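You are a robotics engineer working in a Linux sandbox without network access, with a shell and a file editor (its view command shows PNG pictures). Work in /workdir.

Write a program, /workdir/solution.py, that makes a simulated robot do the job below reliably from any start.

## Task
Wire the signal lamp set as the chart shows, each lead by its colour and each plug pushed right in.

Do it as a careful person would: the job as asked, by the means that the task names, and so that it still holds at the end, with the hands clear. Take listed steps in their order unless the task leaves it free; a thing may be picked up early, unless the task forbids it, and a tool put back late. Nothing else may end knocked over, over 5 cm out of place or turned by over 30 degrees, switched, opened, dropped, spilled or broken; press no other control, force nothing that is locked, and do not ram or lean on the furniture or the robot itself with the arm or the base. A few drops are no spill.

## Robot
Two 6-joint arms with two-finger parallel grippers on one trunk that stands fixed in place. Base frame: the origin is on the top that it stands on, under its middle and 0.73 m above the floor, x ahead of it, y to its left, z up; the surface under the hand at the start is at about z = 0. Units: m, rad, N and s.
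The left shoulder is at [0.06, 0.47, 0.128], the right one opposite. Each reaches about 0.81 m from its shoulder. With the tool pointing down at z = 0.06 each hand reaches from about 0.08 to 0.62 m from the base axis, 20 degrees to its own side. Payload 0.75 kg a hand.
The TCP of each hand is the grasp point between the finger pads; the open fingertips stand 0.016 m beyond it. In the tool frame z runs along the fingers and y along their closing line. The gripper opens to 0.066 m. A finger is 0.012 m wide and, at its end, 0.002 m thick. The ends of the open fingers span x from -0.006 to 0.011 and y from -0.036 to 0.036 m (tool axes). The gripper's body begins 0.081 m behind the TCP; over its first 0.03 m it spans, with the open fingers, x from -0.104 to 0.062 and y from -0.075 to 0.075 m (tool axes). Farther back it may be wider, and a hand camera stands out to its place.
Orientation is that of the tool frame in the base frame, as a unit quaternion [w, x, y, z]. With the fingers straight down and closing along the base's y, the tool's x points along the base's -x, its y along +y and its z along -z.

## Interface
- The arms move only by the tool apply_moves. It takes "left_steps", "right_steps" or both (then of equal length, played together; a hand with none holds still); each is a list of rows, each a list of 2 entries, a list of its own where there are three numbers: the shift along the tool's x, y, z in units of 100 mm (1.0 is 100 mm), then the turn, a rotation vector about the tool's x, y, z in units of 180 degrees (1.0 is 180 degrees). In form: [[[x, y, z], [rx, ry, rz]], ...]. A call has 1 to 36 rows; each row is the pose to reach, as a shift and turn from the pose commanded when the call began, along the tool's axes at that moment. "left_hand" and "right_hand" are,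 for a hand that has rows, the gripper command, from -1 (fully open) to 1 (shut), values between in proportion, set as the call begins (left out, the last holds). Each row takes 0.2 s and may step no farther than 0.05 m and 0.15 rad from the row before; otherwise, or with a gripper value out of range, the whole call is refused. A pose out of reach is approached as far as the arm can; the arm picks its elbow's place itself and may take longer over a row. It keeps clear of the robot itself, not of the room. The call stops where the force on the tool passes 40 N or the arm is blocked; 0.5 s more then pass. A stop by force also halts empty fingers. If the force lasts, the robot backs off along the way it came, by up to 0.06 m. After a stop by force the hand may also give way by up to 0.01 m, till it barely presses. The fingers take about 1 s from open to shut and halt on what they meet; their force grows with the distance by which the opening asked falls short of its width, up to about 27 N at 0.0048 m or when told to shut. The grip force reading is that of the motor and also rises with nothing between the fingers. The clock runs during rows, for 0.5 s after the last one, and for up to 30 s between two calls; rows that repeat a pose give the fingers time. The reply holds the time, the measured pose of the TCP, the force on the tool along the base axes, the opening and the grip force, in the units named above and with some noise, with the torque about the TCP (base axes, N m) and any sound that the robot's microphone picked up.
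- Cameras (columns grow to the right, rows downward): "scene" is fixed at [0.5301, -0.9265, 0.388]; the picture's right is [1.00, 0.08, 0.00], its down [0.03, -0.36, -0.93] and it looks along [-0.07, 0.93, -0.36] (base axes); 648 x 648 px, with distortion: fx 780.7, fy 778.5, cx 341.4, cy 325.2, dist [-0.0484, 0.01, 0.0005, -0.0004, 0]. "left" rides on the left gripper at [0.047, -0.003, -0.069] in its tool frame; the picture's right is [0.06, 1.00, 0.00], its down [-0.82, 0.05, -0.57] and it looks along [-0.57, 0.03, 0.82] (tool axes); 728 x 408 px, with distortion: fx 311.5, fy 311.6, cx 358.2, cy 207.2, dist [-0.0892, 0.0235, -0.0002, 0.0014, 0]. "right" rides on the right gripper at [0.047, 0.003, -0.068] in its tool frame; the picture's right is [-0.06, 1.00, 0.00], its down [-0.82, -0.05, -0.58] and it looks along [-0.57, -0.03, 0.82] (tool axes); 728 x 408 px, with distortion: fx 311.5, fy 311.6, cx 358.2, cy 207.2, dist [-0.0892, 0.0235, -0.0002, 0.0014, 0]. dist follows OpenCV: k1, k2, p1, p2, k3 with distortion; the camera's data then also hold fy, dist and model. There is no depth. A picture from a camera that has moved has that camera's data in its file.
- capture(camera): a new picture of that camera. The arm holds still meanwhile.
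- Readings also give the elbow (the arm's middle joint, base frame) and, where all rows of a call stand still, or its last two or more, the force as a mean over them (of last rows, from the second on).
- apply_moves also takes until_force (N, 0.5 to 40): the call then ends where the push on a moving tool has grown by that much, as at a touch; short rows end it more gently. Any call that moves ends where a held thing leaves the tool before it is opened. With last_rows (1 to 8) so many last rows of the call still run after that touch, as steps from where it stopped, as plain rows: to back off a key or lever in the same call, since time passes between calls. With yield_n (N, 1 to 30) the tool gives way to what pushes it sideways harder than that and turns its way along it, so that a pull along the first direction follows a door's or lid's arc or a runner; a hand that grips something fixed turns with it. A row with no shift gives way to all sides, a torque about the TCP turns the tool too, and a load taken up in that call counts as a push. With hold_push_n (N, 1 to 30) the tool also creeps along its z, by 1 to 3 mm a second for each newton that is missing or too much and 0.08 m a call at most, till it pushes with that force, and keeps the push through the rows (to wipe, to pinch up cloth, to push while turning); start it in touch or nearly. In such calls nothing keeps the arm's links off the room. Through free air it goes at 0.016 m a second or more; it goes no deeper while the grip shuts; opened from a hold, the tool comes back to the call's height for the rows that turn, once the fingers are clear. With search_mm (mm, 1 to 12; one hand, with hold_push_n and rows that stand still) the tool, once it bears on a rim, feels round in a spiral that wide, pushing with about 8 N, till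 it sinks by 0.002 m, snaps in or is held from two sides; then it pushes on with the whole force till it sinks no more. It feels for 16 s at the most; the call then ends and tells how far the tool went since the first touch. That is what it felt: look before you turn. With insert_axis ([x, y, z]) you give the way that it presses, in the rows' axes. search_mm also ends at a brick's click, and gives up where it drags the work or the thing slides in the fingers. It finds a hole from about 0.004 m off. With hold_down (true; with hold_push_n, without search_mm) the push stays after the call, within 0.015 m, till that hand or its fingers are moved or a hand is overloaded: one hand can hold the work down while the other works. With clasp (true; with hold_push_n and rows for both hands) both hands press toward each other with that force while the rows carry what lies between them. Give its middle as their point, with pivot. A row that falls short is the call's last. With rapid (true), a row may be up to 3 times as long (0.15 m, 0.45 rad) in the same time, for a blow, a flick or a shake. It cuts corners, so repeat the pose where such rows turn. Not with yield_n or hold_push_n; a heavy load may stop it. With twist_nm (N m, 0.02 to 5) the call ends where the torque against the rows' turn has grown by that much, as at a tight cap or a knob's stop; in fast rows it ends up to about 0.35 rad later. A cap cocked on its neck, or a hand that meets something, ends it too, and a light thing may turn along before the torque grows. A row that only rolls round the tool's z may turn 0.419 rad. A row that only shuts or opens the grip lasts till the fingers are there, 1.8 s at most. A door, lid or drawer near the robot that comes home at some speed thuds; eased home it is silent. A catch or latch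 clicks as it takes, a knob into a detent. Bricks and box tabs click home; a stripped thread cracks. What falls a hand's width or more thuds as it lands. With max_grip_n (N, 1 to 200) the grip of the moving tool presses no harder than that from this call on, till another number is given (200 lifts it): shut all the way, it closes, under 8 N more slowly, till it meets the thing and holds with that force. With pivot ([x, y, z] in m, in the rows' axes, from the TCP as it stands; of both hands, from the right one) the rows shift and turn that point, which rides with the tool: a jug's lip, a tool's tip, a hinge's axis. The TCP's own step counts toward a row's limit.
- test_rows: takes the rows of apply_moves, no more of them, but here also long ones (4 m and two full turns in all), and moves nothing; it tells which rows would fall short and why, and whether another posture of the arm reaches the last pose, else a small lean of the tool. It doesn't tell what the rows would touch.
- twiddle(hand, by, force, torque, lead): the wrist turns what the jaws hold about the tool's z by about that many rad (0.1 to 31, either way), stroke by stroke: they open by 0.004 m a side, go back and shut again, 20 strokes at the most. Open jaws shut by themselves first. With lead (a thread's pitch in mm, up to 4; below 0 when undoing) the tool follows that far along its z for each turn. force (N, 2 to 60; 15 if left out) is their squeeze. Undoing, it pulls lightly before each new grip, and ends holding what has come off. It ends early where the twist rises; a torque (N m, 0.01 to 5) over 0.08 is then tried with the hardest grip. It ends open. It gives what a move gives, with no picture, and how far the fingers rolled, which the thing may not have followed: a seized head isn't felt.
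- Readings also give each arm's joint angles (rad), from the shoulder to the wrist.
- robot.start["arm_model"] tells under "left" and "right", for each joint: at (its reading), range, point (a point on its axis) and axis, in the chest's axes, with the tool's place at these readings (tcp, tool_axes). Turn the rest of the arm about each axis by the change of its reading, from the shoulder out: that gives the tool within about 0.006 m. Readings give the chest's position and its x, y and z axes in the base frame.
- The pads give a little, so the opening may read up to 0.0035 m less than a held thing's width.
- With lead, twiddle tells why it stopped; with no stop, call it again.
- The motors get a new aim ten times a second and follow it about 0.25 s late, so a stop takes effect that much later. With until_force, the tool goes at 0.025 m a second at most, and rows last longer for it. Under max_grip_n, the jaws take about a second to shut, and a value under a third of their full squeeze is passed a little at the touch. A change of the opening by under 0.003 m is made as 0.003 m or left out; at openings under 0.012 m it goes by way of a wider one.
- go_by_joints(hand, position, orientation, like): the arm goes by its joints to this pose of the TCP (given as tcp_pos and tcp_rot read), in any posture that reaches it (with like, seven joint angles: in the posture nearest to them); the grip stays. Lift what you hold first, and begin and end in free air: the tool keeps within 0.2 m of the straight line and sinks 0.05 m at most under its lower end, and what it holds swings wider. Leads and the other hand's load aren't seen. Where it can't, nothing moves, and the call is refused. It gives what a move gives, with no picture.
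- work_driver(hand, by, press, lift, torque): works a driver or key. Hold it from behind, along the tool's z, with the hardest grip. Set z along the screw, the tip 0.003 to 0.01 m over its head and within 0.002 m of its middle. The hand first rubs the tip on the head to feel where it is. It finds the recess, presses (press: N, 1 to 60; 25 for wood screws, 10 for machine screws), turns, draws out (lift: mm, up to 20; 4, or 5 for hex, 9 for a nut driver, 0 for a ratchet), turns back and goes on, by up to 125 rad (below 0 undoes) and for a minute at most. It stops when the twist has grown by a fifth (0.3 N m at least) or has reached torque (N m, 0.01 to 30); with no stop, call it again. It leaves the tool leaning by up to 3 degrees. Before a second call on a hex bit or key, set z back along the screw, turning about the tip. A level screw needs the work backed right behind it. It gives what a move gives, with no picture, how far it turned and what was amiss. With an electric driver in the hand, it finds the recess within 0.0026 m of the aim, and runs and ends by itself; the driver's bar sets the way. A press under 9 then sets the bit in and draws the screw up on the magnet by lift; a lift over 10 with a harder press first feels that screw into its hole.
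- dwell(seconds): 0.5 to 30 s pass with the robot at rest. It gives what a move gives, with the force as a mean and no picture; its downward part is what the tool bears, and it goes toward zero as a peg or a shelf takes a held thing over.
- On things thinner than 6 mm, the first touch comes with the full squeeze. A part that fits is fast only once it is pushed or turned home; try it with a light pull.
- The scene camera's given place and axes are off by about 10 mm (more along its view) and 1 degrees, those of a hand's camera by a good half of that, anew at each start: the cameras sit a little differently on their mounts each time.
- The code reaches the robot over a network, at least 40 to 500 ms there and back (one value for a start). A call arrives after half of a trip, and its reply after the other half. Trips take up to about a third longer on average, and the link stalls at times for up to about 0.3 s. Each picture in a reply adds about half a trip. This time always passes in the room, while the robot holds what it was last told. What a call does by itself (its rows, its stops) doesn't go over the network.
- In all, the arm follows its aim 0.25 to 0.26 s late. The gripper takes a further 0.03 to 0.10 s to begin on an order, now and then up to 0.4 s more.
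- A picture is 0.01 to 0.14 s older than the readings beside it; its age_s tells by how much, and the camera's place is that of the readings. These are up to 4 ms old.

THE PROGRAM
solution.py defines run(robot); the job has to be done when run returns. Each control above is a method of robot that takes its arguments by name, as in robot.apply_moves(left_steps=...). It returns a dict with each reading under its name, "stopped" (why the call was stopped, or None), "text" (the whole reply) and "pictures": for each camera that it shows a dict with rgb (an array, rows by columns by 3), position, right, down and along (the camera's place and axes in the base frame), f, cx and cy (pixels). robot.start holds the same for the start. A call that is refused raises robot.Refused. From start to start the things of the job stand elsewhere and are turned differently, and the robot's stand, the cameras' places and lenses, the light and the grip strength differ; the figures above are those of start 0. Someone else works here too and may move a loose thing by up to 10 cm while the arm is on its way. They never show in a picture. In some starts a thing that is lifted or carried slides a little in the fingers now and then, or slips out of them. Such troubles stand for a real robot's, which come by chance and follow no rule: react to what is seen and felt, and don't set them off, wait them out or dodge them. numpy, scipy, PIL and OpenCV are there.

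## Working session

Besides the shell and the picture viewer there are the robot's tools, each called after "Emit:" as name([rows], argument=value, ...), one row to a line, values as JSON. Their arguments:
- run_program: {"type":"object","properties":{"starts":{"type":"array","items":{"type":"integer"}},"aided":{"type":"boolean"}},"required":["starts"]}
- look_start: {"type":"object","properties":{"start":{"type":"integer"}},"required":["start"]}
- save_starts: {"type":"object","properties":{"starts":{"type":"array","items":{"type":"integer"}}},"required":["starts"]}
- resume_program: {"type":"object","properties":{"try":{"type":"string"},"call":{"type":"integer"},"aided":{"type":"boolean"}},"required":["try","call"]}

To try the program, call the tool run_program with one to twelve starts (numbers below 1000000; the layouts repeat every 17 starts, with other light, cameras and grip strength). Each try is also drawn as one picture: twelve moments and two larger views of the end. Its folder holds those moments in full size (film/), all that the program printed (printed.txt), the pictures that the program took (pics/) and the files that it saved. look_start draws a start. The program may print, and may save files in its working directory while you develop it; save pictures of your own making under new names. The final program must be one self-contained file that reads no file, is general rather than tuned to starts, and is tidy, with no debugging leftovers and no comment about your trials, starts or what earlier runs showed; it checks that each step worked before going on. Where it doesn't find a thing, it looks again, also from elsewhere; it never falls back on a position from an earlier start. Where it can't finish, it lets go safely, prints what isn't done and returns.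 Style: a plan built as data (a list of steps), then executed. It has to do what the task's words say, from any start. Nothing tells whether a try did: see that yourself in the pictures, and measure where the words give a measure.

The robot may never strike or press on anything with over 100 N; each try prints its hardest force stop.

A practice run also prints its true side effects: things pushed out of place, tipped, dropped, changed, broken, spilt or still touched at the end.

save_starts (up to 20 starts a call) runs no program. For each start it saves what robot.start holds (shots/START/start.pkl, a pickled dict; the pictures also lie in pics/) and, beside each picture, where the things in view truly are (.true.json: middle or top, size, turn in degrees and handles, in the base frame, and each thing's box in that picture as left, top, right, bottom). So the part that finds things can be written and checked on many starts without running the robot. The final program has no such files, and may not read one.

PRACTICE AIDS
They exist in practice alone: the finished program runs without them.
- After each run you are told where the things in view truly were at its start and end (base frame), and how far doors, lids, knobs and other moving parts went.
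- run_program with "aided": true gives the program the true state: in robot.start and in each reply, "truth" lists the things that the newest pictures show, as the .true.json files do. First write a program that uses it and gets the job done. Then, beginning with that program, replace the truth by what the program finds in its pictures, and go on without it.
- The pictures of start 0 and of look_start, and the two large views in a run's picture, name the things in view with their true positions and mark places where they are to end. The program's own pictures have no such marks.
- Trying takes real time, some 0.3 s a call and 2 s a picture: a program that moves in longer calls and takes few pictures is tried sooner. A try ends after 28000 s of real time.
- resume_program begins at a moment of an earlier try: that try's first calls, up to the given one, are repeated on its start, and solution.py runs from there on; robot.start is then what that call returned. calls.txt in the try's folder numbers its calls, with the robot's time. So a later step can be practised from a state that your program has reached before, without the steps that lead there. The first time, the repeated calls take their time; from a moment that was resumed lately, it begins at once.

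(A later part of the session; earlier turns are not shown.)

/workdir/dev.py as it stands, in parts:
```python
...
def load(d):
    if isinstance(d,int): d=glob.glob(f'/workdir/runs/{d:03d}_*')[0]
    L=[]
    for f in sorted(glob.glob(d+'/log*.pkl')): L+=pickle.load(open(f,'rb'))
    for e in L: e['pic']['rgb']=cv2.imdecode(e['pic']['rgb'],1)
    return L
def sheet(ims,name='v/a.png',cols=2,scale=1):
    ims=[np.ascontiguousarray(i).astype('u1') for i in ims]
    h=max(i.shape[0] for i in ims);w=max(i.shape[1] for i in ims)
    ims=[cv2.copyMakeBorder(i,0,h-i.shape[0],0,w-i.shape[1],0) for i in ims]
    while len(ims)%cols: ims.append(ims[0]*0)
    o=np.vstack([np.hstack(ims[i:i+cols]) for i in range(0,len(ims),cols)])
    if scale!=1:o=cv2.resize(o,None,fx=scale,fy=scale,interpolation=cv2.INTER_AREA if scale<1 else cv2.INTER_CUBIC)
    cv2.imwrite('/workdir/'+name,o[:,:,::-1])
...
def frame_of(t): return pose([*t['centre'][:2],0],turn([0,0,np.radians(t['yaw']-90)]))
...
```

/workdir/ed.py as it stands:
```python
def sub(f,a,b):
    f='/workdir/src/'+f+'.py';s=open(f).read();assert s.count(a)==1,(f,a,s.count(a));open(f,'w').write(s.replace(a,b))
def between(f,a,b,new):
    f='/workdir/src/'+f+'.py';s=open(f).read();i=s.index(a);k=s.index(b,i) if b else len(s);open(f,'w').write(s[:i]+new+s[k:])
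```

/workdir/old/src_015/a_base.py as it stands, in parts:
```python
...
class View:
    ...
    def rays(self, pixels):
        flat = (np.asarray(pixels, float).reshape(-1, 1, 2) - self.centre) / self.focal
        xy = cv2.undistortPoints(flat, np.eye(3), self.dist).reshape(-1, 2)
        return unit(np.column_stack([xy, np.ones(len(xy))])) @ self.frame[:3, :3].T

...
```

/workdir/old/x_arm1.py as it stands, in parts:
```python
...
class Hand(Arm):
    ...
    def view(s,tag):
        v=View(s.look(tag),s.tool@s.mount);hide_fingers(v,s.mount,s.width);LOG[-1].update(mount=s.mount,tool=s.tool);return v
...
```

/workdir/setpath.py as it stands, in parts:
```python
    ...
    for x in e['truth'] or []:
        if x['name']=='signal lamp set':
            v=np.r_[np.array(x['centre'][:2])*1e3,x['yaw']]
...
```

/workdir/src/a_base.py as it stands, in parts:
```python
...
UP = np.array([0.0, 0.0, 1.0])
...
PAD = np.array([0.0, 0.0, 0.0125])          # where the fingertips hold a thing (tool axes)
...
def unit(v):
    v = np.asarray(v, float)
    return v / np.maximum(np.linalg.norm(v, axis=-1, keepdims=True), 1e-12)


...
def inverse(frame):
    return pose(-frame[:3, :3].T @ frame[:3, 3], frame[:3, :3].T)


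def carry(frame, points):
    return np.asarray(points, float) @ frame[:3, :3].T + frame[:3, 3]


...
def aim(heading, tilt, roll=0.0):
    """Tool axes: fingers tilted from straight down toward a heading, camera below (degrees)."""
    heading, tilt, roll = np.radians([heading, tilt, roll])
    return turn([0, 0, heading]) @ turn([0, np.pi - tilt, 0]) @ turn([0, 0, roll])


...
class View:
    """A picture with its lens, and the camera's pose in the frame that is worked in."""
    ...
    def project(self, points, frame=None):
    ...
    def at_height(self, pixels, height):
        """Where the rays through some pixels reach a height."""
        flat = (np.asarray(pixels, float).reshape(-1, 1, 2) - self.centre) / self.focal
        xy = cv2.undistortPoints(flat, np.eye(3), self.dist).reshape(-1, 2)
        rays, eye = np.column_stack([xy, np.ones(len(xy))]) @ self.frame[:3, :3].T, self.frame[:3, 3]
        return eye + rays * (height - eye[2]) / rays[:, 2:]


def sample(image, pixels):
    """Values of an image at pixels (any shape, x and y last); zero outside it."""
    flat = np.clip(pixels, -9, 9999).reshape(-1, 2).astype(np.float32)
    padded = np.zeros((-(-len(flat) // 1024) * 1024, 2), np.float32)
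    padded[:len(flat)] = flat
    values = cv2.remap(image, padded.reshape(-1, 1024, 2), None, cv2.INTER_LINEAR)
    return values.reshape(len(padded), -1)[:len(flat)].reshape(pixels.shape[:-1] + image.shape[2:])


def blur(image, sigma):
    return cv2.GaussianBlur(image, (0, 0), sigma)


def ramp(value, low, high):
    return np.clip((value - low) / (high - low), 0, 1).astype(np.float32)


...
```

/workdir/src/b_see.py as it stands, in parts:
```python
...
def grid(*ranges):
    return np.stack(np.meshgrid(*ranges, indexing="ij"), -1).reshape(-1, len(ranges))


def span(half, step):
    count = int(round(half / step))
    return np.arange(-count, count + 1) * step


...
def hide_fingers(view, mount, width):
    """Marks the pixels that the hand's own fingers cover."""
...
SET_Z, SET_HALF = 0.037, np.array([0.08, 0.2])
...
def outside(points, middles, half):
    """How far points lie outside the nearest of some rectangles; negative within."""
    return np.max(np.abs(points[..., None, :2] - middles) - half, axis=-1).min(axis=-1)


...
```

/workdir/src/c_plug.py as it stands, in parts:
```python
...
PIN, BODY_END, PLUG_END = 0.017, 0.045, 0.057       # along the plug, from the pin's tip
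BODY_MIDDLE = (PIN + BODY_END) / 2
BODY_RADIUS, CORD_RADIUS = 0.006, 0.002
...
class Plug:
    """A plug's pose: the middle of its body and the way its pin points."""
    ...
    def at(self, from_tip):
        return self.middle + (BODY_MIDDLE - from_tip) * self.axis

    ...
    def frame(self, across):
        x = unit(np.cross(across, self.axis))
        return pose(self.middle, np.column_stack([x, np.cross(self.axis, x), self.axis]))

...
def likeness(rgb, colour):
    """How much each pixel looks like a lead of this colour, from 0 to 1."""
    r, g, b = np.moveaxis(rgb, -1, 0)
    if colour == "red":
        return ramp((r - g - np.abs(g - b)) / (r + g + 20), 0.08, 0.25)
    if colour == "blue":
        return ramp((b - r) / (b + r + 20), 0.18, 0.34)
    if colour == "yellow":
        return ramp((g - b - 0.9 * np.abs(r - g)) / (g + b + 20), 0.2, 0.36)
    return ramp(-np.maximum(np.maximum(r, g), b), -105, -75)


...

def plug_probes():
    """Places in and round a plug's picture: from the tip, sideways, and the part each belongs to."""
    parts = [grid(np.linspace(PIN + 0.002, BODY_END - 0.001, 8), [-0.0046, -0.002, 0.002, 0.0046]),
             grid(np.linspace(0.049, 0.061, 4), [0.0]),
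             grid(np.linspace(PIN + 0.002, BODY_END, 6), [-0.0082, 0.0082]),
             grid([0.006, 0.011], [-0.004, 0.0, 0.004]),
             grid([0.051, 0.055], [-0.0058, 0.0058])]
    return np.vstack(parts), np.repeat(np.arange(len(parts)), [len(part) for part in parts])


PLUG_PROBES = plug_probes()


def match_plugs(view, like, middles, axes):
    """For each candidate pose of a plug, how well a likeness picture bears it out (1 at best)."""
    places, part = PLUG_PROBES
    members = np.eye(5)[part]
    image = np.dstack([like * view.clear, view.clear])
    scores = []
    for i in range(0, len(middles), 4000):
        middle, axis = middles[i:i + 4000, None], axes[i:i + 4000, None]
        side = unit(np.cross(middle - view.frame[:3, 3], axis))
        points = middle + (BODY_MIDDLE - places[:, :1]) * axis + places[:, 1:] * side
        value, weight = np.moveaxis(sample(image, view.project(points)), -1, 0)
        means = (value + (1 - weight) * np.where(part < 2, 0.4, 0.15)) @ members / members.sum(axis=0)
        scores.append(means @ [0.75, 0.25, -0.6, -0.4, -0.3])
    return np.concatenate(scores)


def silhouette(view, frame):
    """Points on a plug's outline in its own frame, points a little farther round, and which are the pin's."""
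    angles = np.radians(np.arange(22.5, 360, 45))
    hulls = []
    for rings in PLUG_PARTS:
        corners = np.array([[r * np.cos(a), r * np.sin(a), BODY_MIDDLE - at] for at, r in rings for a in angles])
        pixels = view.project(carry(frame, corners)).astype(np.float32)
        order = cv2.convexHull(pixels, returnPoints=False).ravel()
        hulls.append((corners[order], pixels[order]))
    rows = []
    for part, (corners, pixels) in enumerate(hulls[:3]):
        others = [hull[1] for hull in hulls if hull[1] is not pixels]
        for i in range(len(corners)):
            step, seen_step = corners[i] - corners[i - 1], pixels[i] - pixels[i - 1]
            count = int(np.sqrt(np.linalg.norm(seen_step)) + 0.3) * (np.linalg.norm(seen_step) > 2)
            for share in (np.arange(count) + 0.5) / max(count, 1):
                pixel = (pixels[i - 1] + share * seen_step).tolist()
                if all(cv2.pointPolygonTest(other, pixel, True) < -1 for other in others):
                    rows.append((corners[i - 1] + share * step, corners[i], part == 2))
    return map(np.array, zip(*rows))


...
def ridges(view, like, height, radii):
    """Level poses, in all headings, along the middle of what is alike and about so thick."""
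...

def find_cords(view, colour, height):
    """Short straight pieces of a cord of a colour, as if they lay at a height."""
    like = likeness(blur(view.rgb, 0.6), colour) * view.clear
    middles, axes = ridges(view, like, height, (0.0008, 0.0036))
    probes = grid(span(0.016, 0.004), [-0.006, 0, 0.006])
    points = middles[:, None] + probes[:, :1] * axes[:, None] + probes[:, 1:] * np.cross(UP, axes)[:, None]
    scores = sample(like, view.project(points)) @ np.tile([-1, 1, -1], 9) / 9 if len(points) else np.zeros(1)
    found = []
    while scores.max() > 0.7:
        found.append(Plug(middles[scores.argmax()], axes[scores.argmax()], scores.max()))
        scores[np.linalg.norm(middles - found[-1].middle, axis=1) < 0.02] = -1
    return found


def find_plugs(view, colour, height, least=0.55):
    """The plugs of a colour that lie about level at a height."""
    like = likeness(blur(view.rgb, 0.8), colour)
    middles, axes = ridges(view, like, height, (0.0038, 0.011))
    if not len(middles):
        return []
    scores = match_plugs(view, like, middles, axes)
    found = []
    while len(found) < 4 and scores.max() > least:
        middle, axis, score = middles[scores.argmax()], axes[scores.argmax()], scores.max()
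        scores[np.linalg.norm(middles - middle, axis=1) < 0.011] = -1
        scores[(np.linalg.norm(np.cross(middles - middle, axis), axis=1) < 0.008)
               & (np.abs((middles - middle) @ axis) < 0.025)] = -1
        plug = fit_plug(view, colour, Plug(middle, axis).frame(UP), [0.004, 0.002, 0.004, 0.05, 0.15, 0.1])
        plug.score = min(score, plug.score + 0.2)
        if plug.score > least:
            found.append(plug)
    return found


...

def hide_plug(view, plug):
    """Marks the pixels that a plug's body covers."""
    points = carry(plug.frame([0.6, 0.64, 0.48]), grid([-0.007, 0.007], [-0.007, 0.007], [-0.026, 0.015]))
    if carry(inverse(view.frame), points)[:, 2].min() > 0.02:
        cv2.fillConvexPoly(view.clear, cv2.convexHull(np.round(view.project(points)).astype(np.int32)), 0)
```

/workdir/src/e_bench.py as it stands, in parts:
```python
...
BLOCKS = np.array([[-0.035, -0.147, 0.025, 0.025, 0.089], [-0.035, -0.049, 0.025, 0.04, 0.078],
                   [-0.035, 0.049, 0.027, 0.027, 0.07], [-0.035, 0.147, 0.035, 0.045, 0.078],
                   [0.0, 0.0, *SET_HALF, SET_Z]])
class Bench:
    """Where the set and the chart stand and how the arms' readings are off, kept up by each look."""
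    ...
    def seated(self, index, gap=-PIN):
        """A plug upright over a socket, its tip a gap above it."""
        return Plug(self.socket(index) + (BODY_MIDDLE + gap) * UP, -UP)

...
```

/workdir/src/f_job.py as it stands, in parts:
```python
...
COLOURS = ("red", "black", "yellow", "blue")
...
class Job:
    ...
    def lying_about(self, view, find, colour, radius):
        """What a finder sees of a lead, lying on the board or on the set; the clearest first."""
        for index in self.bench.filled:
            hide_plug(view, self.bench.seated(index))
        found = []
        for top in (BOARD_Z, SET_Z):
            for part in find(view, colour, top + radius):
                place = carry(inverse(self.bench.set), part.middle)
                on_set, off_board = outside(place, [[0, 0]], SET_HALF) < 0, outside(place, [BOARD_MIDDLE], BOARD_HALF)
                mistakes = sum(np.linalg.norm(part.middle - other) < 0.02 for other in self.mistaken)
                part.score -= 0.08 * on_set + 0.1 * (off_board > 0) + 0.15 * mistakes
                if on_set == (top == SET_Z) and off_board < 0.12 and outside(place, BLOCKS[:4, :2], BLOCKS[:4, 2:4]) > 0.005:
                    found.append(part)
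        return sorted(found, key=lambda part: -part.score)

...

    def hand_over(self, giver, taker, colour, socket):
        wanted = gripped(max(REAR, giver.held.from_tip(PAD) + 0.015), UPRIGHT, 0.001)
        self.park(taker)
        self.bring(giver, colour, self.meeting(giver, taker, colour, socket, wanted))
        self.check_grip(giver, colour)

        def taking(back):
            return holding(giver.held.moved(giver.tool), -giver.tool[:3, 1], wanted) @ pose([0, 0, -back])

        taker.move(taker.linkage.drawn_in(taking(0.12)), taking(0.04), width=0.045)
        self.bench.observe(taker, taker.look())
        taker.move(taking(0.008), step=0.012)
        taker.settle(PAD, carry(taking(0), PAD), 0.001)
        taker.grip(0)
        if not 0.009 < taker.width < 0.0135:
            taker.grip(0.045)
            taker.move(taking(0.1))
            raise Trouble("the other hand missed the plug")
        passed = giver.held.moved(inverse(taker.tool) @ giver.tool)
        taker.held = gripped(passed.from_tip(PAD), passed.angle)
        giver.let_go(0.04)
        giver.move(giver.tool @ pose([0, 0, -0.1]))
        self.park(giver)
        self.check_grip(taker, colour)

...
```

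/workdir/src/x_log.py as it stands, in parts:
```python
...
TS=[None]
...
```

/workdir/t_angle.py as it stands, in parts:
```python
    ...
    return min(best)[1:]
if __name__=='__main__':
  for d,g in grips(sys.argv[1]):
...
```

View /workdir/v/a.png

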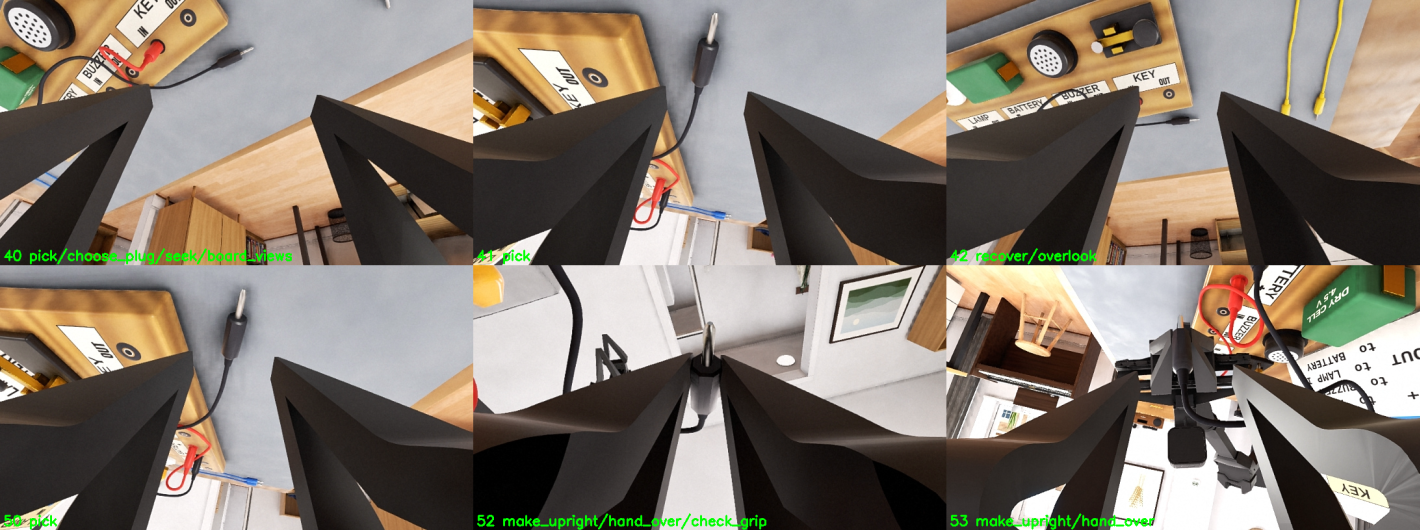

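```bash
cd /workdir
cat src/b_see.py
```

```text
# ------------------------------------------------------- seeing the fingers

# One finger's outline (tool axes, y from its pad): back, tip's outer and inner corners, pad.
FINGER = np.array([[0.0127, 0.0114, -0.006], [0.0084, 0.0016, 0.016], [0.0084, 0.0, 0.016],
                   [-0.0016, 0.0, 0.016], [-0.0165, 0.0041, -0.025]])


def grid(*ranges):
    return np.stack(np.meshgrid(*ranges, indexing="ij"), -1).reshape(-1, len(ranges))


def span(half, step):
    count = int(round(half / step))
    return np.arange(-count, count + 1) * step


def finger_edges(width):
    """Points on both fingers' outlines, and for each a point a little farther round."""
    corners = FINGER + [0, width / 2, 0]
    points, onward = [], []
    for side in (1, -1):
        for index, count in ((0, 10), (2, 8), (3, 12)):
            first, second = corners[index:index + 2] * [1, side, 1]
            share = np.linspace(0.1, 0.9, count)[:, None]
            points.append(first + share * (second - first))
            onward.append(first + (share - 0.01 * side) * (second - first))
    return np.vstack(points), np.vstack(onward)


def fit_mount(view, given, width):
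    """The hand camera's pose in the tool, from its view of the fingers, and the share that fits."""
    points, onward = finger_edges(width)

    def outline(change):
        frame = given @ nudge(change)
        pixels = view.project(points, frame)
        return pixels, sideways(pixels, view.project(onward, frame))

    light = view.rgb.max(axis=2)
    shade = blur(np.log(light + 20), 2)
    shifts = grid(span(0.016, 0.001), span(0.016, 0.001), span(0.028, 0.002))
    pixels = view.project(points - (shifts @ given[:3, :3].T)[:, None], given)
    normals = outline(np.zeros(6))[1]
    steps = sample(shade, pixels + 5 * normals) - sample(shade, pixels - 5 * normals)
    shift = shifts[np.clip(steps, -0.6, 0.6).mean(axis=1).argmax()]
    dark = -blur(light, 0.8)
    change, seen, fits = fit_outline(lambda probes: sample(dark, probes), view.clear, outline,
                                     [*shift, 0, 0, 0], [0.02] * 6, (8, 5, 3, 2, 2), 15)
    return given @ nudge(change), np.sum(fits & seen) / max(np.sum(seen), 30)


def hide_fingers(view, mount, width):
    """Marks the pixels that the hand's own fingers cover."""
    back = FINGER[1] + 1.6 * (FINGER[0] - FINGER[1])
    pad = FINGER[3] + 1.6 * (FINGER[4] - FINGER[3])
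    corners = np.vstack([back, FINGER, pad]) + [0, width / 2, 0]
    covered = np.zeros(view.clear.shape, np.uint8)
    for side in (1, -1):
        pixels = view.project(corners * [1, side, 1], mount)
        far = view.centre[0] + 900 * side
        rim = np.vstack([pixels, [pixels[-1, 0], 900], [far, 900], [far, pixels[0, 1] - 60]])
        cv2.fillPoly(covered, [np.round(rim).astype(np.int32)], 1)
    view.clear = 1 - cv2.dilate(covered, np.ones((3, 3), np.uint8)).astype(np.float32)


# --------------------------------------------- seeing the set and the chart
# The set's frame: origin on the table under its middle, x toward the sockets, y along their row.
# The chart's frame: origin at the middle of its foot, x out of its front.

BOARD_Z = 0.009
BOARD_MIDDLE, BOARD_HALF = np.array([0.085, 0.0]), np.array([0.185, 0.44])
SET_Z, SET_HALF = 0.037, np.array([0.08, 0.2])
LABELS = np.array([[0.022, 0.098 * k] for k in (-1.5, -0.5, 0.5, 1.5)])
LABEL_HALF = np.array([0.0145, 0.0435])
SOCKETS = np.array([[0.05, y + side * 0.024, SET_Z] for y in LABELS[:, 1] for side in (-1, 1)])
RING = 0.0085

SHEET = pose(axes=turn([0, np.radians(62), 0]))       # the chart's print; x runs down it
SHEET_HALF = np.array([0.15, 0.21])
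PANELS = np.array([[-0.2265, 0.1 * k] for k in (-1.5, -0.5, 0.5, 1.5)])
PANEL_HALF = np.array([0.0375, 0.046])
DOTS = np.array([[-0.2025, 0.05 * (k - 3.5), 0.0] for k in range(8)])


def outside(points, middles, half):
    """How far points lie outside the nearest of some rectangles; negative within."""
    return np.max(np.abs(points[..., None, :2] - middles) - half, axis=-1).min(axis=-1)


def rectangle_edges(middles, half, counts, tint):
    for middle in middles:
        corners = middle + half * [[1, 1], [1, -1], [-1, -1], [-1, 1], [1, 1]]
        for first, second, count in zip(corners, corners[1:], counts * 2):
            for share in np.linspace(0.08, 0.92, count):
                yield first + share * (second - first), first + (share + 0.01) * (second - first), tint


def ring_edges(middles, radius, tint):
    for middle in middles:
        for a in np.linspace(0, 2 * np.pi, 16, endpoint=False):
            yield *(middle + radius * np.array([np.cos(b), np.sin(b)]) for b in (a, a - 0.02)), tint


class Face:
    """A flat print: points that are tan or not, and edges at which a tint falls off."""

    def __init__(self, plane, points, depth_in_tan, edges):
        def lift(flat):
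            return carry(plane, np.pad(flat, ((0, 0), (0, 1))))

        clear = np.abs(depth_in_tan) > 0.001
        self.points, self.tan = lift(points[clear]), depth_in_tan[clear] > 0
        edge, onward, self.tints = map(np.array, zip(*edges))
        self.edge, self.onward = lift(edge), lift(onward)


def set_face():
    points = grid(np.arange(-0.002, 0.095, 0.0058), span(0.215, 0.0082))
    ring = np.linalg.norm(points[:, None] - SOCKETS[:, :2], axis=2).min(axis=1) - RING
    wood = np.min([outside(points, LABELS, LABEL_HALF), ring, -outside(points, [[0, 0]], SET_HALF)], axis=0)
    return Face(pose([0, 0, SET_Z]), points, wood,
                [*rectangle_edges(LABELS, LABEL_HALF, (14, 6), (0, 0, 1)),
                 *ring_edges(SOCKETS[:, :2], RING, (0.5, -1.7, 0.5))])


def chart_face():
    points = grid(np.arange(-0.29, -0.12, 0.012), span(0.205, 0.0102))
    return Face(SHEET, points, -outside(points, PANELS, PANEL_HALF),
                rectangle_edges(PANELS, PANEL_HALF, (10, 8), (0, 0, -1)))


SET_FACE, CHART_FACE = set_face(), chart_face()


def match_face(view, face, frames):
    """For each candidate pose of a face, how well the picture bears out where it is tan."""
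    soft = blur(view.rgb, 1.0)
    tan = np.clip((soft[..., 1] - soft[..., 2]) / (soft[..., 1] + soft[..., 2] + 30), -0.05, 0.2)
    image = np.dstack([tan, view.clear])
    scores = []
    for part in np.array_split(frames, -(-len(frames) // 200)):
        placed = face.points @ part[:, :3, :3].transpose(0, 2, 1) + part[:, None, :3, 3]
        value, weight = np.moveaxis(sample(image, view.project(placed)), -1, 0)
        total = weight.sum(axis=1, keepdims=True) + 1e-6
        a = value - (value * weight).sum(axis=1, keepdims=True) / total
        b = face.tan - (face.tan * weight).sum(axis=1, keepdims=True) / total
        spread = np.sqrt((weight * a * a).sum(axis=1) * (weight * b * b).sum(axis=1))
        scores.append((weight * a * b).sum(axis=1) / (spread + 2.0))
    return np.concatenate(scores)


def slid(frame, *ranges):
    """A frame shifted on the table and turned about its own upright, in all combinations."""
    return np.array([nudge([x, y, 0, 0, 0, a], frame[:3, 3]) @ frame for x, y, a in grid(*ranges)])


Sighting = namedtuple("Sighting", "frame pivot hits misses")


def fit_face(view, face, frame, reach):
    """Fits a face to the picture's edges, from a guess that is good to about the reach (m)."""
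    edge = carry(frame, face.edge)
    shown = sample(view.clear, view.project(edge)) > 0.5
    if shown.sum() < 25:
        return None
    distance = np.linalg.norm(edge - view.frame[:3, 3], axis=1)
    pivot = np.average(edge, axis=0, weights=shown / distance ** 2)
    away = np.linalg.norm(pivot - view.frame[:3, 3])

    def outline(change):
        placed = nudge(change, pivot) @ frame
        pixels = view.project(carry(placed, face.edge))
        return pixels, sideways(pixels, view.project(carry(placed, face.onward)))

    soft = blur(view.rgb, 0.7)
    widest = np.clip(reach * view.focal[0] / away, 4, 10)
    change, seen, fits = fit_outline(
        lambda probes: np.einsum("npc,nc->np", sample(soft, probes), face.tints), view.clear, outline,
        np.zeros(6), [reach] * 3 + [4 * reach] * 3, (*np.geomspace(widest, 1.5, 6), 1.5), 18)
    near = seen & (distance < 1.6 * away)
    return Sighting(nudge(change, pivot) @ frame, pivot, np.sum(near & fits), np.sum(near & ~fits))


def find_face(view, face, frames, tries=4):
    """The best fit of a face that begins at one of these poses, or None where none is good."""
    scores = match_face(view, face, frames)
    found = []
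    while len(found) < tries and scores.max() > 0.15:
        frame = frames[scores.argmax()]
        scores[np.linalg.norm(frames[:, :3, 3] - frame[:3, 3], axis=1) < 0.02] = 0
        finer = slid(frame, span(0.006, 0.003), span(0.006, 0.003), span(0.02, 0.02))
        found.append(fit_face(view, face, finer[match_face(view, face, finer).argmax()], 0.01))
    return best_sighting(found)


def best_sighting(sightings):
    good = [s for s in sightings if s and s.hits >= max(25, 1.2 * s.misses)]
    return max(good, key=lambda s: s.hits - 0.7 * s.misses, default=None)


def read_dots(view, chart):
    """The colour of each socket's dot on the chart; None where it is hidden or unclear."""
    angles = np.linspace(0, 2 * np.pi, 8, endpoint=False)
    disc = 0.003 * np.column_stack([np.cos(angles), np.sin(angles), 0 * angles])
    beside = np.array([[0, 0.015, 0], [0, -0.015, 0], [0.023, 0.013, 0], [0.023, -0.013, 0]])
    colours = []
    for dot in DOTS:
        pixels = view.project(carry(chart @ SHEET, dot + np.vstack([disc, beside])))
        rgb = sample(view.rgb, pixels) + 1
        ink, panel, paper = np.median(rgb[:8], axis=0), rgb[8:10], rgb[10:]
        r, g, b = ink / paper.mean(axis=0)
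        fits = {"red": r - g > 0.25, "yellow": min(r, g) - b > 0.42, "blue": b - r > 0.25,
                "black": max(r, g, b) < 0.5 and np.ptp([r, g, b]) < 0.15}
        plain = (sample(view.clear, pixels).min() > 0.9 and paper.min() > 60
                 and np.all(np.abs(panel[:, 0] / paper[:, 0] - 0.92) < 0.2))
        names = [name for name, fit in fits.items() if fit and plain]
        colours.append(names[0] if len(names) == 1 else None)
    return colours
```

```bash
cd /workdir && cat > t_lying.py <<'E'
# usage: t_lying.py colour RUN.. : detection scores of lying plugs against truth
from dev import *
def views(runs):
  for run in runs:
   for d in sorted(glob.glob(f'runs/{run.replace(":","_start")}*')):
    L=load(d);TS=None
    for i,e in enumerate(L):
        for x in e['truth'] or []:
            if x['name']=='signal lamp set':TS=frame_of(x)
        if e.get('set') is None or e.get('held') or e['cam']=='scene' or 'hand_over' in e['tag']: continue
        v=View(e['pic'],TS@inverse(e['set'])@e['tool']@e['mount']);hide_fingers(v,e['mount'],e['width'])
        j=Job.__new__(Job);j.bench=Bench([]);j.bench.set=TS;j.bench.filled=e['filled'];j.mistaken=[]
        yield d[5:].replace('_start',':'),i,e,v,j
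if __name__=='__main__':
  col=sys.argv[1];hit=[];miss=[];fp=[];ims=[]
  for d,i,e,v,j in views(sys.argv[2:]):
    if list(e['filled'].values()).count(col)==2: continue
    T=[np.array(x['centre']) for x in e['truth'] if x['name']==col+' plug' and x['tilt']>45]
    F=j.lying_about(v,find_plugs,col,BODY_RADIUS)
    for t in T:
        if sample(v.clear,v.project(t+grid([-.02,.02],[-.02,.02],[0]))).min()<.5 or np.linalg.norm(t-v.frame[:3,3])>.36: continue
        s=max([p.score for p in F if np.linalg.norm(p.middle-t)<.015],default=0);hit.append(s)
        if s<.7: miss.append('%s/%d %.2f'%(d,i,s));ims.append(cv2.getRectSubPix(e['pic']['rgb'],(140,140),tuple(map(float,v.project(t)))))
    fp+=['%s/%d %.2f %s'%(d,i,p.score,(carry(inverse(j.bench.set),p.middle)*1e3).round().astype(int)) for p in F if min([np.linalg.norm(p.middle-t) for t in T],default=1)>.02]
  print(len(hit),np.percentile(hit,[0,10,25,50,75]).round(2));print('low',miss);print('false',fp)
  if ims:sheet(ims[:20],cols=10)
E
time python t_lying.py black 024 023; for c in red yellow blue; do python t_lying.py $c 024; done
```

```text
44 [0.62 0.69 0.76 0.83 0.93]
low ['024:12/39 0.67', '024:2/44 0.63', '024:3/48 0.66', '024:5/43 0.68', '023:12/42 0.62']
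false ['024:12/5 0.78 [ 138 -259   16]', '024:12/6 0.61 [-48 238  15]', '024:12/7 0.49 [-68  60  42]', '024:2/6 0.98 [118 269  16]', '024:2/6 0.56 [  57 -202   14]', '024:2/7 0.59 [384 150  17]', '024:2/7 0.50 [ 378 -233   17]', '024:2/42 0.59 [-17 235  16]', '024:2/42 0.56 [ -7 224  15]', '024:3/5 0.73 [  43 -323   16]', '024:3/5 0.51 [ 20 -67  41]', '024:3/6 0.67 [-39 214  16]', '024:3/7 0.70 [363 131  16]', '024:3/10 0.58 [-59 401  14]', '024:3/48 0.47 [-171  155   17]', '024:4/5 0.52 [-51  97  41]', '024:4/6 0.59 [-81 329  17]', '024:4/6 0.57 [-42 220  16]', '024:4/7 0.63 [ 383 -232   18]', '024:4/7 0.58 [380 142  18]', '024:5/3 0.81 [-82 -68  17]', '024:5/3 0.72 [-65 -30  44]', '024:5/5 0.57 [-31 239  16]', '024:5/7 0.56 [ 375 -234   17]', '024:5/40 0.60 [ 353 -534   15]', '024:5/45 0.60 [ 348 -525   16]', '024:5/46 0.60 [ 351 -532   15]', '024:6/7 0.69 [ 387 -217   15]', '024:6/7 0.69 [373 150  16]', '023:12/5 0.78 [ 140 -258   16]', '023:12/5 0.49 [-75  26  42]', '023:3/5 0.76 [  42 -322   16]', '023:3/5 0.60 [-73  46  43]', '023:3/5 0.55 [ 18 -66  42]', '023:3/6 0.58 [-42 224  14]', '023:3/7 0.64 [381 146  16]', '023:3/10 0.62 [-56 394  16]', '023:3/13 0.63 [   1 -207   14]']
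27 [0.9  0.92 0.94 0.98 0.99]
low []
false ['024:12/5 0.98 [  79 -311   16]', '024:12/5 0.95 [  81 -257   14]', '024:4/5 0.56 [ 100 -298   16]', '024:5/5 0.73 [  85 -237   17]', '024:6/5 0.95 [  82 -314   16]', '024:6/5 0.94 [  86 -259   16]']
55 [0.   0.85 0.89 0.94 0.98]
low ['024:5/61 0.00', '024:5/61 0.00', '024:5/62 0.00', '024:5/62 0.00']
false ['024:12/7 0.65 [145 368  13]', '024:12/7 0.57 [150 425  13]', '024:2/6 0.60 [145 322  15]']
44 [0.86 0.92 0.94 0.98 0.99]
low []
false ['024:12/5 0.95 [ 100 -364   16]', '024:12/5 0.87 [  98 -419   16]', '024:2/3 0.85 [ 143 -326   17]', '024:2/3 0.78 [ 141 -381   17]', '024:2/3 0.59 [ 130 -331   13]', '024:2/5 0.84 [ 149 -367   16]', '024:6/5 0.92 [  99 -423   16]', '024:6/5 0.85 [ 101 -367   16]']
real	0m18.766s
user	0m32.789s
sys	0m0.526s
```

```bash
cd /workdir && cat ed.py && python - <<'E'
from ed import *
sub('c_plug','''    return ramp(-np.maximum(np.maximum(r, g), b), -105, -75)
''','''    light = rgb.max(axis=2)
    around = cv2.morphologyEx(light, cv2.MORPH_CLOSE, np.ones((41, 41), np.uint8))
    return ramp(1 - light / (around + 1), 0.25, 0.42) * ramp(rgb.min(axis=2) - light, -55, -35)
''')
between('c_plug','def hide_plug(view, plug):','\0','''def hide(view, points):
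    """Marks the pixels that a body with these corners covers."""
    if carry(inverse(view.frame), points)[:, 2].min() > 0.02:
        cv2.fillConvexPoly(view.clear, cv2.convexHull(np.round(view.project(points)).astype(np.int32)), 0)


def hide_plug(view, plug):
    hide(view, carry(plug.frame([0.6, 0.64, 0.48]), grid([-0.007, 0.007], [-0.007, 0.007], [-0.026, 0.015])))
''') if 0 else None
s=open('src/c_plug.py').read();i=s.index('def hide_plug')
open('src/c_plug.py','w').write(s[:i]+'''def hide_plug(view, plug):
    view.hide(carry(plug.frame([0.6, 0.64, 0.48]), grid([-0.007, 0.007], [-0.007, 0.007], [-0.026, 0.015])))
''')
sub('a_base','''        return eye + rays * (height - eye[2]) / rays[:, 2:]
''','''        return eye + rays * (height - eye[2]) / rays[:, 2:]

    def covered(self, corners, margin=0):
        """The pixels that a body with these corners covers, with so many more round them."""
        mask = np.zeros_like(self.clear)
        if carry(inverse(self.frame), corners)[:, 2].min() > 0.02:
            cv2.fillConvexPoly(mask, cv2.convexHull(np.round(self.project(corners)).astype(np.int32)), 1)
        return cv2.dilate(mask, disc(margin))

    def hide(self, corners):
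        self.clear *= 1 - self.covered(corners)
''')
sub('a_base','''def ramp(value''','''def disc(radius):
    return cv2.getStructuringElement(cv2.MORPH_ELLIPSE, (2 * radius + 1, 2 * radius + 1))


def ramp(value''')
sub('b_see','''    disc = 0.003 *''','''    middle = 0.003 *''')
sub('b_see','np.vstack([disc, beside])','np.vstack([middle, beside])')
sub('f_job','''            hide_plug(view, self.bench.seated(index))
        found = []''','''            hide_plug(view, self.bench.seated(index))
        for x, y, half_x, half_y, top in BLOCKS[:4]:
            view.hide(carry(self.bench.set, grid([x - half_x, x + half_x], [y - half_y, y + half_y], [SET_Z, top])))
        found = []''')
sub('f_job','''off_board < 0.12 and outside(place, BLOCKS[:4, :2], BLOCKS[:4, 2:4]) > 0.005:''','''off_board < 0.12 and place[0] < 0.3:''')
E
sed -i "s/if e.get('set') is None or/if i<9 or e.get('set') is None or/" t_lying.py; python t_lying.py black 024 023
```

```text
def sub(f,a,b):
    f='/workdir/src/'+f+'.py';s=open(f).read();assert s.count(a)==1,(f,a,s.count(a));open(f,'w').write(s.replace(a,b))
def between(f,a,b,new):
    f='/workdir/src/'+f+'.py';s=open(f).read();i=s.index(a);k=s.index(b,i) if b else len(s);open(f,'w').write(s[:i]+new+s[k:])
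44 [0.   0.   0.42 0.67 0.77]
low ['024:12/29 0.70', '024:12/39 0.57', '024:12/40 0.56', '024:2/43 0.00', '024:2/44 0.00', '024:2/45 0.62', '024:3/35 0.61', '024:3/46 0.00', '024:3/47 0.62', '024:4/29 0.66', '024:4/39 0.00', '024:5/30 0.58', '024:5/30 0.70', '024:5/40 0.00', '024:5/42 0.00', '024:5/43 0.00', '024:5/45 0.00', '024:5/46 0.00', '024:5/47 0.62', '024:5/50 0.68', '024:6/46 0.57', '024:6/46 0.61', '024:6/57 0.00', '023:12/42 0.62', '023:12/50 0.00']
false ['024:12/41 0.65 [87 22 17]', '024:2/32 0.61 [ 88 -23  15]', '024:2/45 0.58 [ 82 182  16]', '024:3/24 0.65 [ 86 -94  13]', '024:4/19 0.60 [ 87 -84  15]', '024:4/20 0.69 [  86 -168   16]', '024:4/20 0.63 [  88 -104   15]', '024:4/20 0.58 [  87 -131   16]', '024:5/11 0.58 [ -41 -208   14]', '024:5/21 0.61 [  86 -103   15]', '024:5/42 0.63 [-67  54  42]', '024:5/42 0.58 [-88  92  16]', '023:12/19 0.70 [ 87 -47  16]', '023:12/19 0.61 [  87 -171   16]', '023:12/19 0.60 [ 85 -82  16]', '023:12/20 0.64 [  88 -172   14]', '023:12/49 0.62 [-87  70  16]', '023:12/49 0.55 [-83 179  17]', '023:3/25 0.57 [-86  15  16]', '023:3/28 0.61 [-86  -8  16]']
```

```bash
cd /workdir && cat > t1.py <<'E'
from t_lying import *
ims=[]
for d,i,e,v,j in views(['024']):
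    if i not in(29,30,39,40,41,45,46,47,50,57): continue
    for x in e['truth']:
        if x['name']=='black plug' and x['tilt']>45:
            t=np.array(x['centre'])
            if sample(v.clear,v.project(t+grid([-.02,.02],[-.02,.02],[0]))).min()<.5 or np.linalg.norm(t-v.frame[:3,3])>.36: continue
            a=aim(x['yaw']-90,90)[:,2];side=unit(np.cross(t-v.frame[:3,3],a))
            k=.09*311/np.linalg.norm(t-v.frame[:3,3])
            ims.append(cv2.resize(cv2.getRectSubPix(e['pic']['rgb'],(int(k),int(k)),tuple(map(float,v.project(t)))),(200,200),interpolation=cv2.INTER_CUBIC))
            if len(ims)%2: print(d,i,sample(v.rgb.max(2),v.project(t+span(.016,.002)[:,None]*side)).round().astype(int))
            break
sheet(ims[:21],cols=7)
E
python t1.py
```

```text
024:12 29 [195 189 175 159 137  80  93  82  79  80  77 123 141 164 176 183 188]
024:12 39 [149 121  93  79  79  41  58  65  74  80  87 150 173 184 190 196 200]
024:12 41 [132 114  93  77  66  37  50  59  59  70  68 136 143 152 158 164 163]
024:3 46 [139 129 118 109  88  75  66  52  63  80  84  86 165 186 195 207 212]
024:4 29 [183 172 154 140  99  73  74  73  70  74  74 112 133 152 165 173 179]
024:4 39 [157 140 120  88  73  71  47  49  64  70  74  98 163 176 192 199 204]
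024:5 30 [177 165 135 113  79  71  75  73  71  66  62 146 152 169 177 183 185]
024:5 41 [132 120 112  95  84  58  56  71  71  76  69 132 139 160 171 178 187]
024:5 46 [130 119 103  78  65  62  44  45  63  64  72  90 162 166 179 184 189]
024:5 50 [135 122 114  92  72  59  74  75  74  75  73 129 153 169 177 184 185]
024:6 47 [197 191 177 154 123  63  65  69  70  65  62  93 119 145 166 173 180]
```

View /workdir/v/a.png

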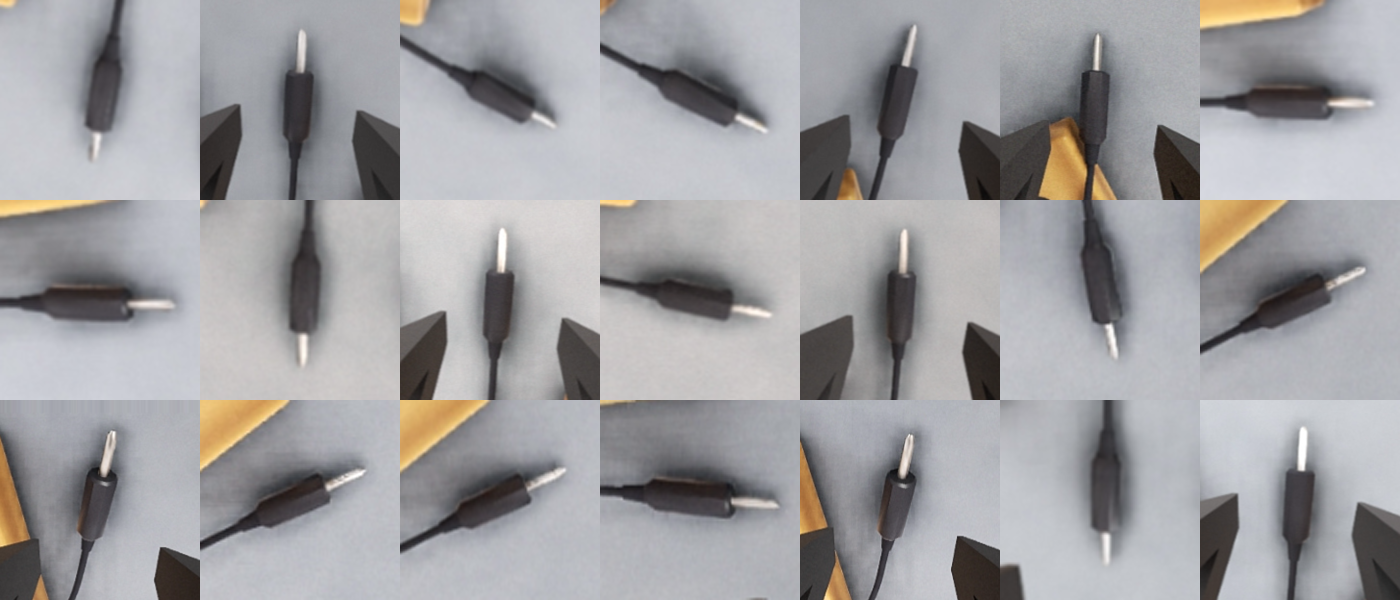

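```bash
cd /workdir && python - <<'E'
from ed import *
between('c_plug','    light = rgb.max(axis=2)','\n\nTINTS','''    return ramp(-rgb.max(axis=-1), -112, -80)
''')
between('c_plug','def plug_probes','def silhouette','''def plug_probes():
    """Places in and round a plug's picture: from the tip, sideways, and the part each belongs to."""
    parts = [grid(np.linspace(PIN + 0.002, BODY_END - 0.001, 8), [-0.0046, -0.002, 0.002, 0.0046]),
             grid(np.linspace(0.049, 0.061, 4), [0.0]),
             grid(np.linspace(PIN + 0.002, BODY_END, 6), [-0.0085, 0.0085]),
             grid([0.004, 0.009], [-0.004, 0.0, 0.004]),
             grid([0.052, 0.056], [-0.006, 0.006]),
             grid([0.004, 0.007, 0.01, 0.013], [0.0])]
    return np.vstack(parts), np.repeat(np.arange(len(parts)), [len(part) for part in parts])


PLUG_PROBES = plug_probes()


def match_plugs(view, like, middles, axes):
    """For each candidate pose of a plug, how well its colour and its bright pin bear it out (1 at best)."""
    places, part = PLUG_PROBES
    members = np.eye(6)[part]
    shine = ramp(cv2.morphologyEx(blur(view.rgb.min(axis=2), 1.0), cv2.MORPH_TOPHAT, disc(7)), 8, 25)
    image = np.dstack([like * view.clear, shine * view.clear, view.clear])
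    scores = []
    for i in range(0, len(middles), 4000):
        middle, axis = middles[i:i + 4000, None], axes[i:i + 4000, None]
        side = unit(np.cross(middle - view.frame[:3, 3], axis))
        points = middle + (BODY_MIDDLE - places[:, :1]) * axis + places[:, 1:] * side
        alike, bright, weight = np.moveaxis(sample(image, view.project(points)), -1, 0)
        values = np.where(part == 5, bright, alike) + (1 - weight) * np.where(part < 2, 0.4, 0.15)
        scores.append(values @ members / members.sum(axis=0) @ [0.63, 0.2, -0.5, -0.3, -0.25, 0.17])
    return np.concatenate(scores)


''')
E
for c in black red yellow blue; do python t_lying.py $c 024 023; done
```

```text
44 [0.61 0.67 0.73 0.82 0.93]
low ['024:2/43 0.61', '024:2/44 0.63', '024:3/48 0.64', '024:5/40 0.65', '024:5/42 0.70', '024:5/43 0.64', '024:5/45 0.69']
false ['024:5/42 0.53 [-67  54  42]', '024:5/49 0.48 [ 289 -182   16]', '024:5/49 0.46 [ 285 -491   14]', '023:12/49 0.48 [-63 -31  44]']
37 [0.84 0.89 0.95 0.98 0.99]
low []
false []
57 [0.   0.74 0.8  0.91 0.97]
low ['024:5/61 0.00', '024:5/61 0.00', '024:5/62 0.00', '024:5/62 0.00']
false []
51 [0.83 0.88 0.93 0.97 0.99]
low []
false ['024:5/21 0.56 [ 125 -349   16]']
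```

```bash
cd /workdir && python - <<'E'
from ed import *
sub('c_plug','plug.score = min(score, plug.score + 0.2)','plug.score = min(score, (score + plug.score) / 2 + 0.1)')
E
for c in black blue; do python t_lying.py $c 024 023; done
cat > t1.py <<'E'
from t_lying import *
R={}
for d,i,e,v,j in views(['024']):
    if e['tag']!='pick': continue
    for col in COLOURS:
      for p in j.lying_about(v,find_plugs,col,BODY_RADIUS):
        for x in e['truth']:
          if x['name']==col+' plug' and np.linalg.norm(p.middle-x['centre'])<.02 and np.linalg.norm(p.middle-carry(e['tool'],PAD))<.075:
            a=aim(x['yaw']-90,90)[:,2];o=p.at(.0285)-x['centre'];R.setdefault(col,[]).append([o@p.axis*1e3,o@np.cross(UP,p.axis)*1e3,o[2]*1e3,np.degrees(np.arcsin(p.axis[2])),p.score])
for c in R: print(c,len(R[c]),np.mean(R[c],0).round(1),np.std(R[c],0).round(1),np.abs(R[c]).max(0).round(1))
E
python t1.py
```

```text
44 [0.61 0.67 0.73 0.82 0.93]
low ['024:2/43 0.61', '024:2/44 0.63', '024:3/48 0.64', '024:5/40 0.65', '024:5/42 0.70', '024:5/43 0.64', '024:5/45 0.69']
false ['024:5/42 0.53 [-67  54  42]', '024:5/49 0.48 [ 289 -182   16]', '024:5/49 0.46 [ 285 -491   14]', '023:12/49 0.48 [-63 -31  44]']
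51 [0.83 0.88 0.93 0.97 0.99]
low []
false ['024:2/23 0.56 [ 127 -349   16]', '024:5/21 0.60 [ 125 -349   16]']
red 12 [-0.5  0.   0.2 -0.6  1. ] [1.3 1.2 0.7 0.6 0. ] [3.5 2.3 1.3 1.6 1. ]
black 13 [-0.1  0.6 -0.5 -0.5  0.9] [1.2 0.8 1.5 1.  0.1] [2.5 2.2 5.1 2.5 1. ]
yellow 11 [-0.3  0.5 -1.   0.   0.9] [3.  3.4 0.8 1.2 0.1] [ 9.6 10.8  2.5  1.9  1. ]
blue 8 [ 0.5 -1.8  0.5  0.3  1. ] [1.7 1.4 1.  0.7 0. ] [2.7 4.4 1.9 1.6 1. ]
```

```bash
cd /workdir && python - <<'E'
from ed import *
sub('c_plug','plug.score = min(score, (score + plug.score) / 2 + 0.1)','plug.score = min(score, plug.score + 0.25)')
between('c_plug','def find_cords','    found = []\n    while len(found) < 4','''def match_cords(view, like, middles, axes):
    """For each candidate pose of a short piece of cord, how well its colour bears it out (1 at best)."""
    probes = grid(span(0.016, 0.004), [-0.006, 0, 0.006])
    points = middles[:, None] + probes[:, :1] * axes[:, None] + probes[:, 1:] * np.cross(UP, axes)[:, None]
    return sample(like * view.clear, view.project(points)) @ np.tile([-1, 1, -1], 9) / 9


def candidates(view, colour, height, radii, match):
    """Level poses of a thing of a colour, and their scores. Black is tried at several depths, to tell it from shade."""
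    found = [([UP], [UP], [0.0])]
    for gain in (0.7, 1, 1.25, 1.6) if colour == "black" else (1,):
        like = likeness(gain * blur(view.rgb, 0.7), colour)
        middles, axes = ridges(view, like, height, radii)
        if len(middles):
            found.append((middles, axes, match(view, like, middles, axes)))
    return map(np.concatenate, zip(*found))


def find_cords(view, colour, height):
    """Short straight pieces of a cord of a colour, as if they lay at a height."""
    middles, axes, scores = candidates(view, colour, height, (0.0008, 0.0036), match_cords)
    found = []
    while scores.max() > 0.7:
        found.append(Plug(middles[scores.argmax()], axes[scores.argmax()], scores.max()))
        scores[np.linalg.norm(middles - found[-1].middle, axis=1) < 0.02] = -1
    return found


def find_plugs(view, colour, height, least=0.55):
    """The plugs of a colour that lie about level at a height."""
    middles, axes, scores = candidates(view, colour, height, (0.0038, 0.011), match_plugs)
''')
E
time python t_lying.py black 024 023;  python t_lying.py blue 024 023
```

```text
51 [0.84 0.88 0.94 0.97 0.99]
low []
false ['024:2/23 0.57 [ 127 -349   16]', '024:5/21 0.61 [ 125 -349   16]']Traceback (most recent call last):
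  File "/workdir/t_lying.py", line 19, in <module>
    F=j.lying_about(v,find_plugs,col,BODY_RADIUS)
  File "<string>", line 116, in lying_about
  File "<string>", line 194, in find_plugs
  File "<string>", line 128, in fit_plug
ValueError: not enough values to unpack (expected 3, got 0)

real	0m12.115s
user	0m19.990s
sys	0m0.698s
```

```bash
cd /workdir && python - <<'E'
from ed import *
between('c_plug','    radius = thickness[pixels','    ways = ','''    pixel = carry(inverse(view.frame), places)[:, 2] / view.focal[0]
    radius = thickness[pixels[:, 1], pixels[:, 0]] * pixel * (pixel < 0.0022)
    places = np.unique(np.round(places[(radius > radii[0]) & (radius < radii[1])] / 0.002), axis=0) * 0.002
''')
E
time python t_lying.py black 024 023
```

```text
44 [0.68 0.73 0.76 0.85 0.94]
low ['024:2/43 0.68']
false ['024:12/30 0.55 [-34 290  16]', '024:2/42 0.62 [128 -52  16]', '024:2/42 0.51 [-69 -59  42]', '024:3/24 0.57 [  88 -144   15]', '024:4/12 0.56 [  53 -202   16]', '024:5/42 0.56 [-66  57  42]', '024:5/49 0.48 [ 289 -182   16]', '023:12/19 0.66 [ 87 -58  17]', '023:12/41 0.49 [44 23 44]', '023:12/43 0.55 [48 29 42]', '023:12/45 0.52 [46 23 42]', '023:12/47 0.48 [-71 -52  42]', '023:12/49 0.49 [44 23 42]']
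real	0m44.082s
user	1m13.587s
sys	0m0.802s
```

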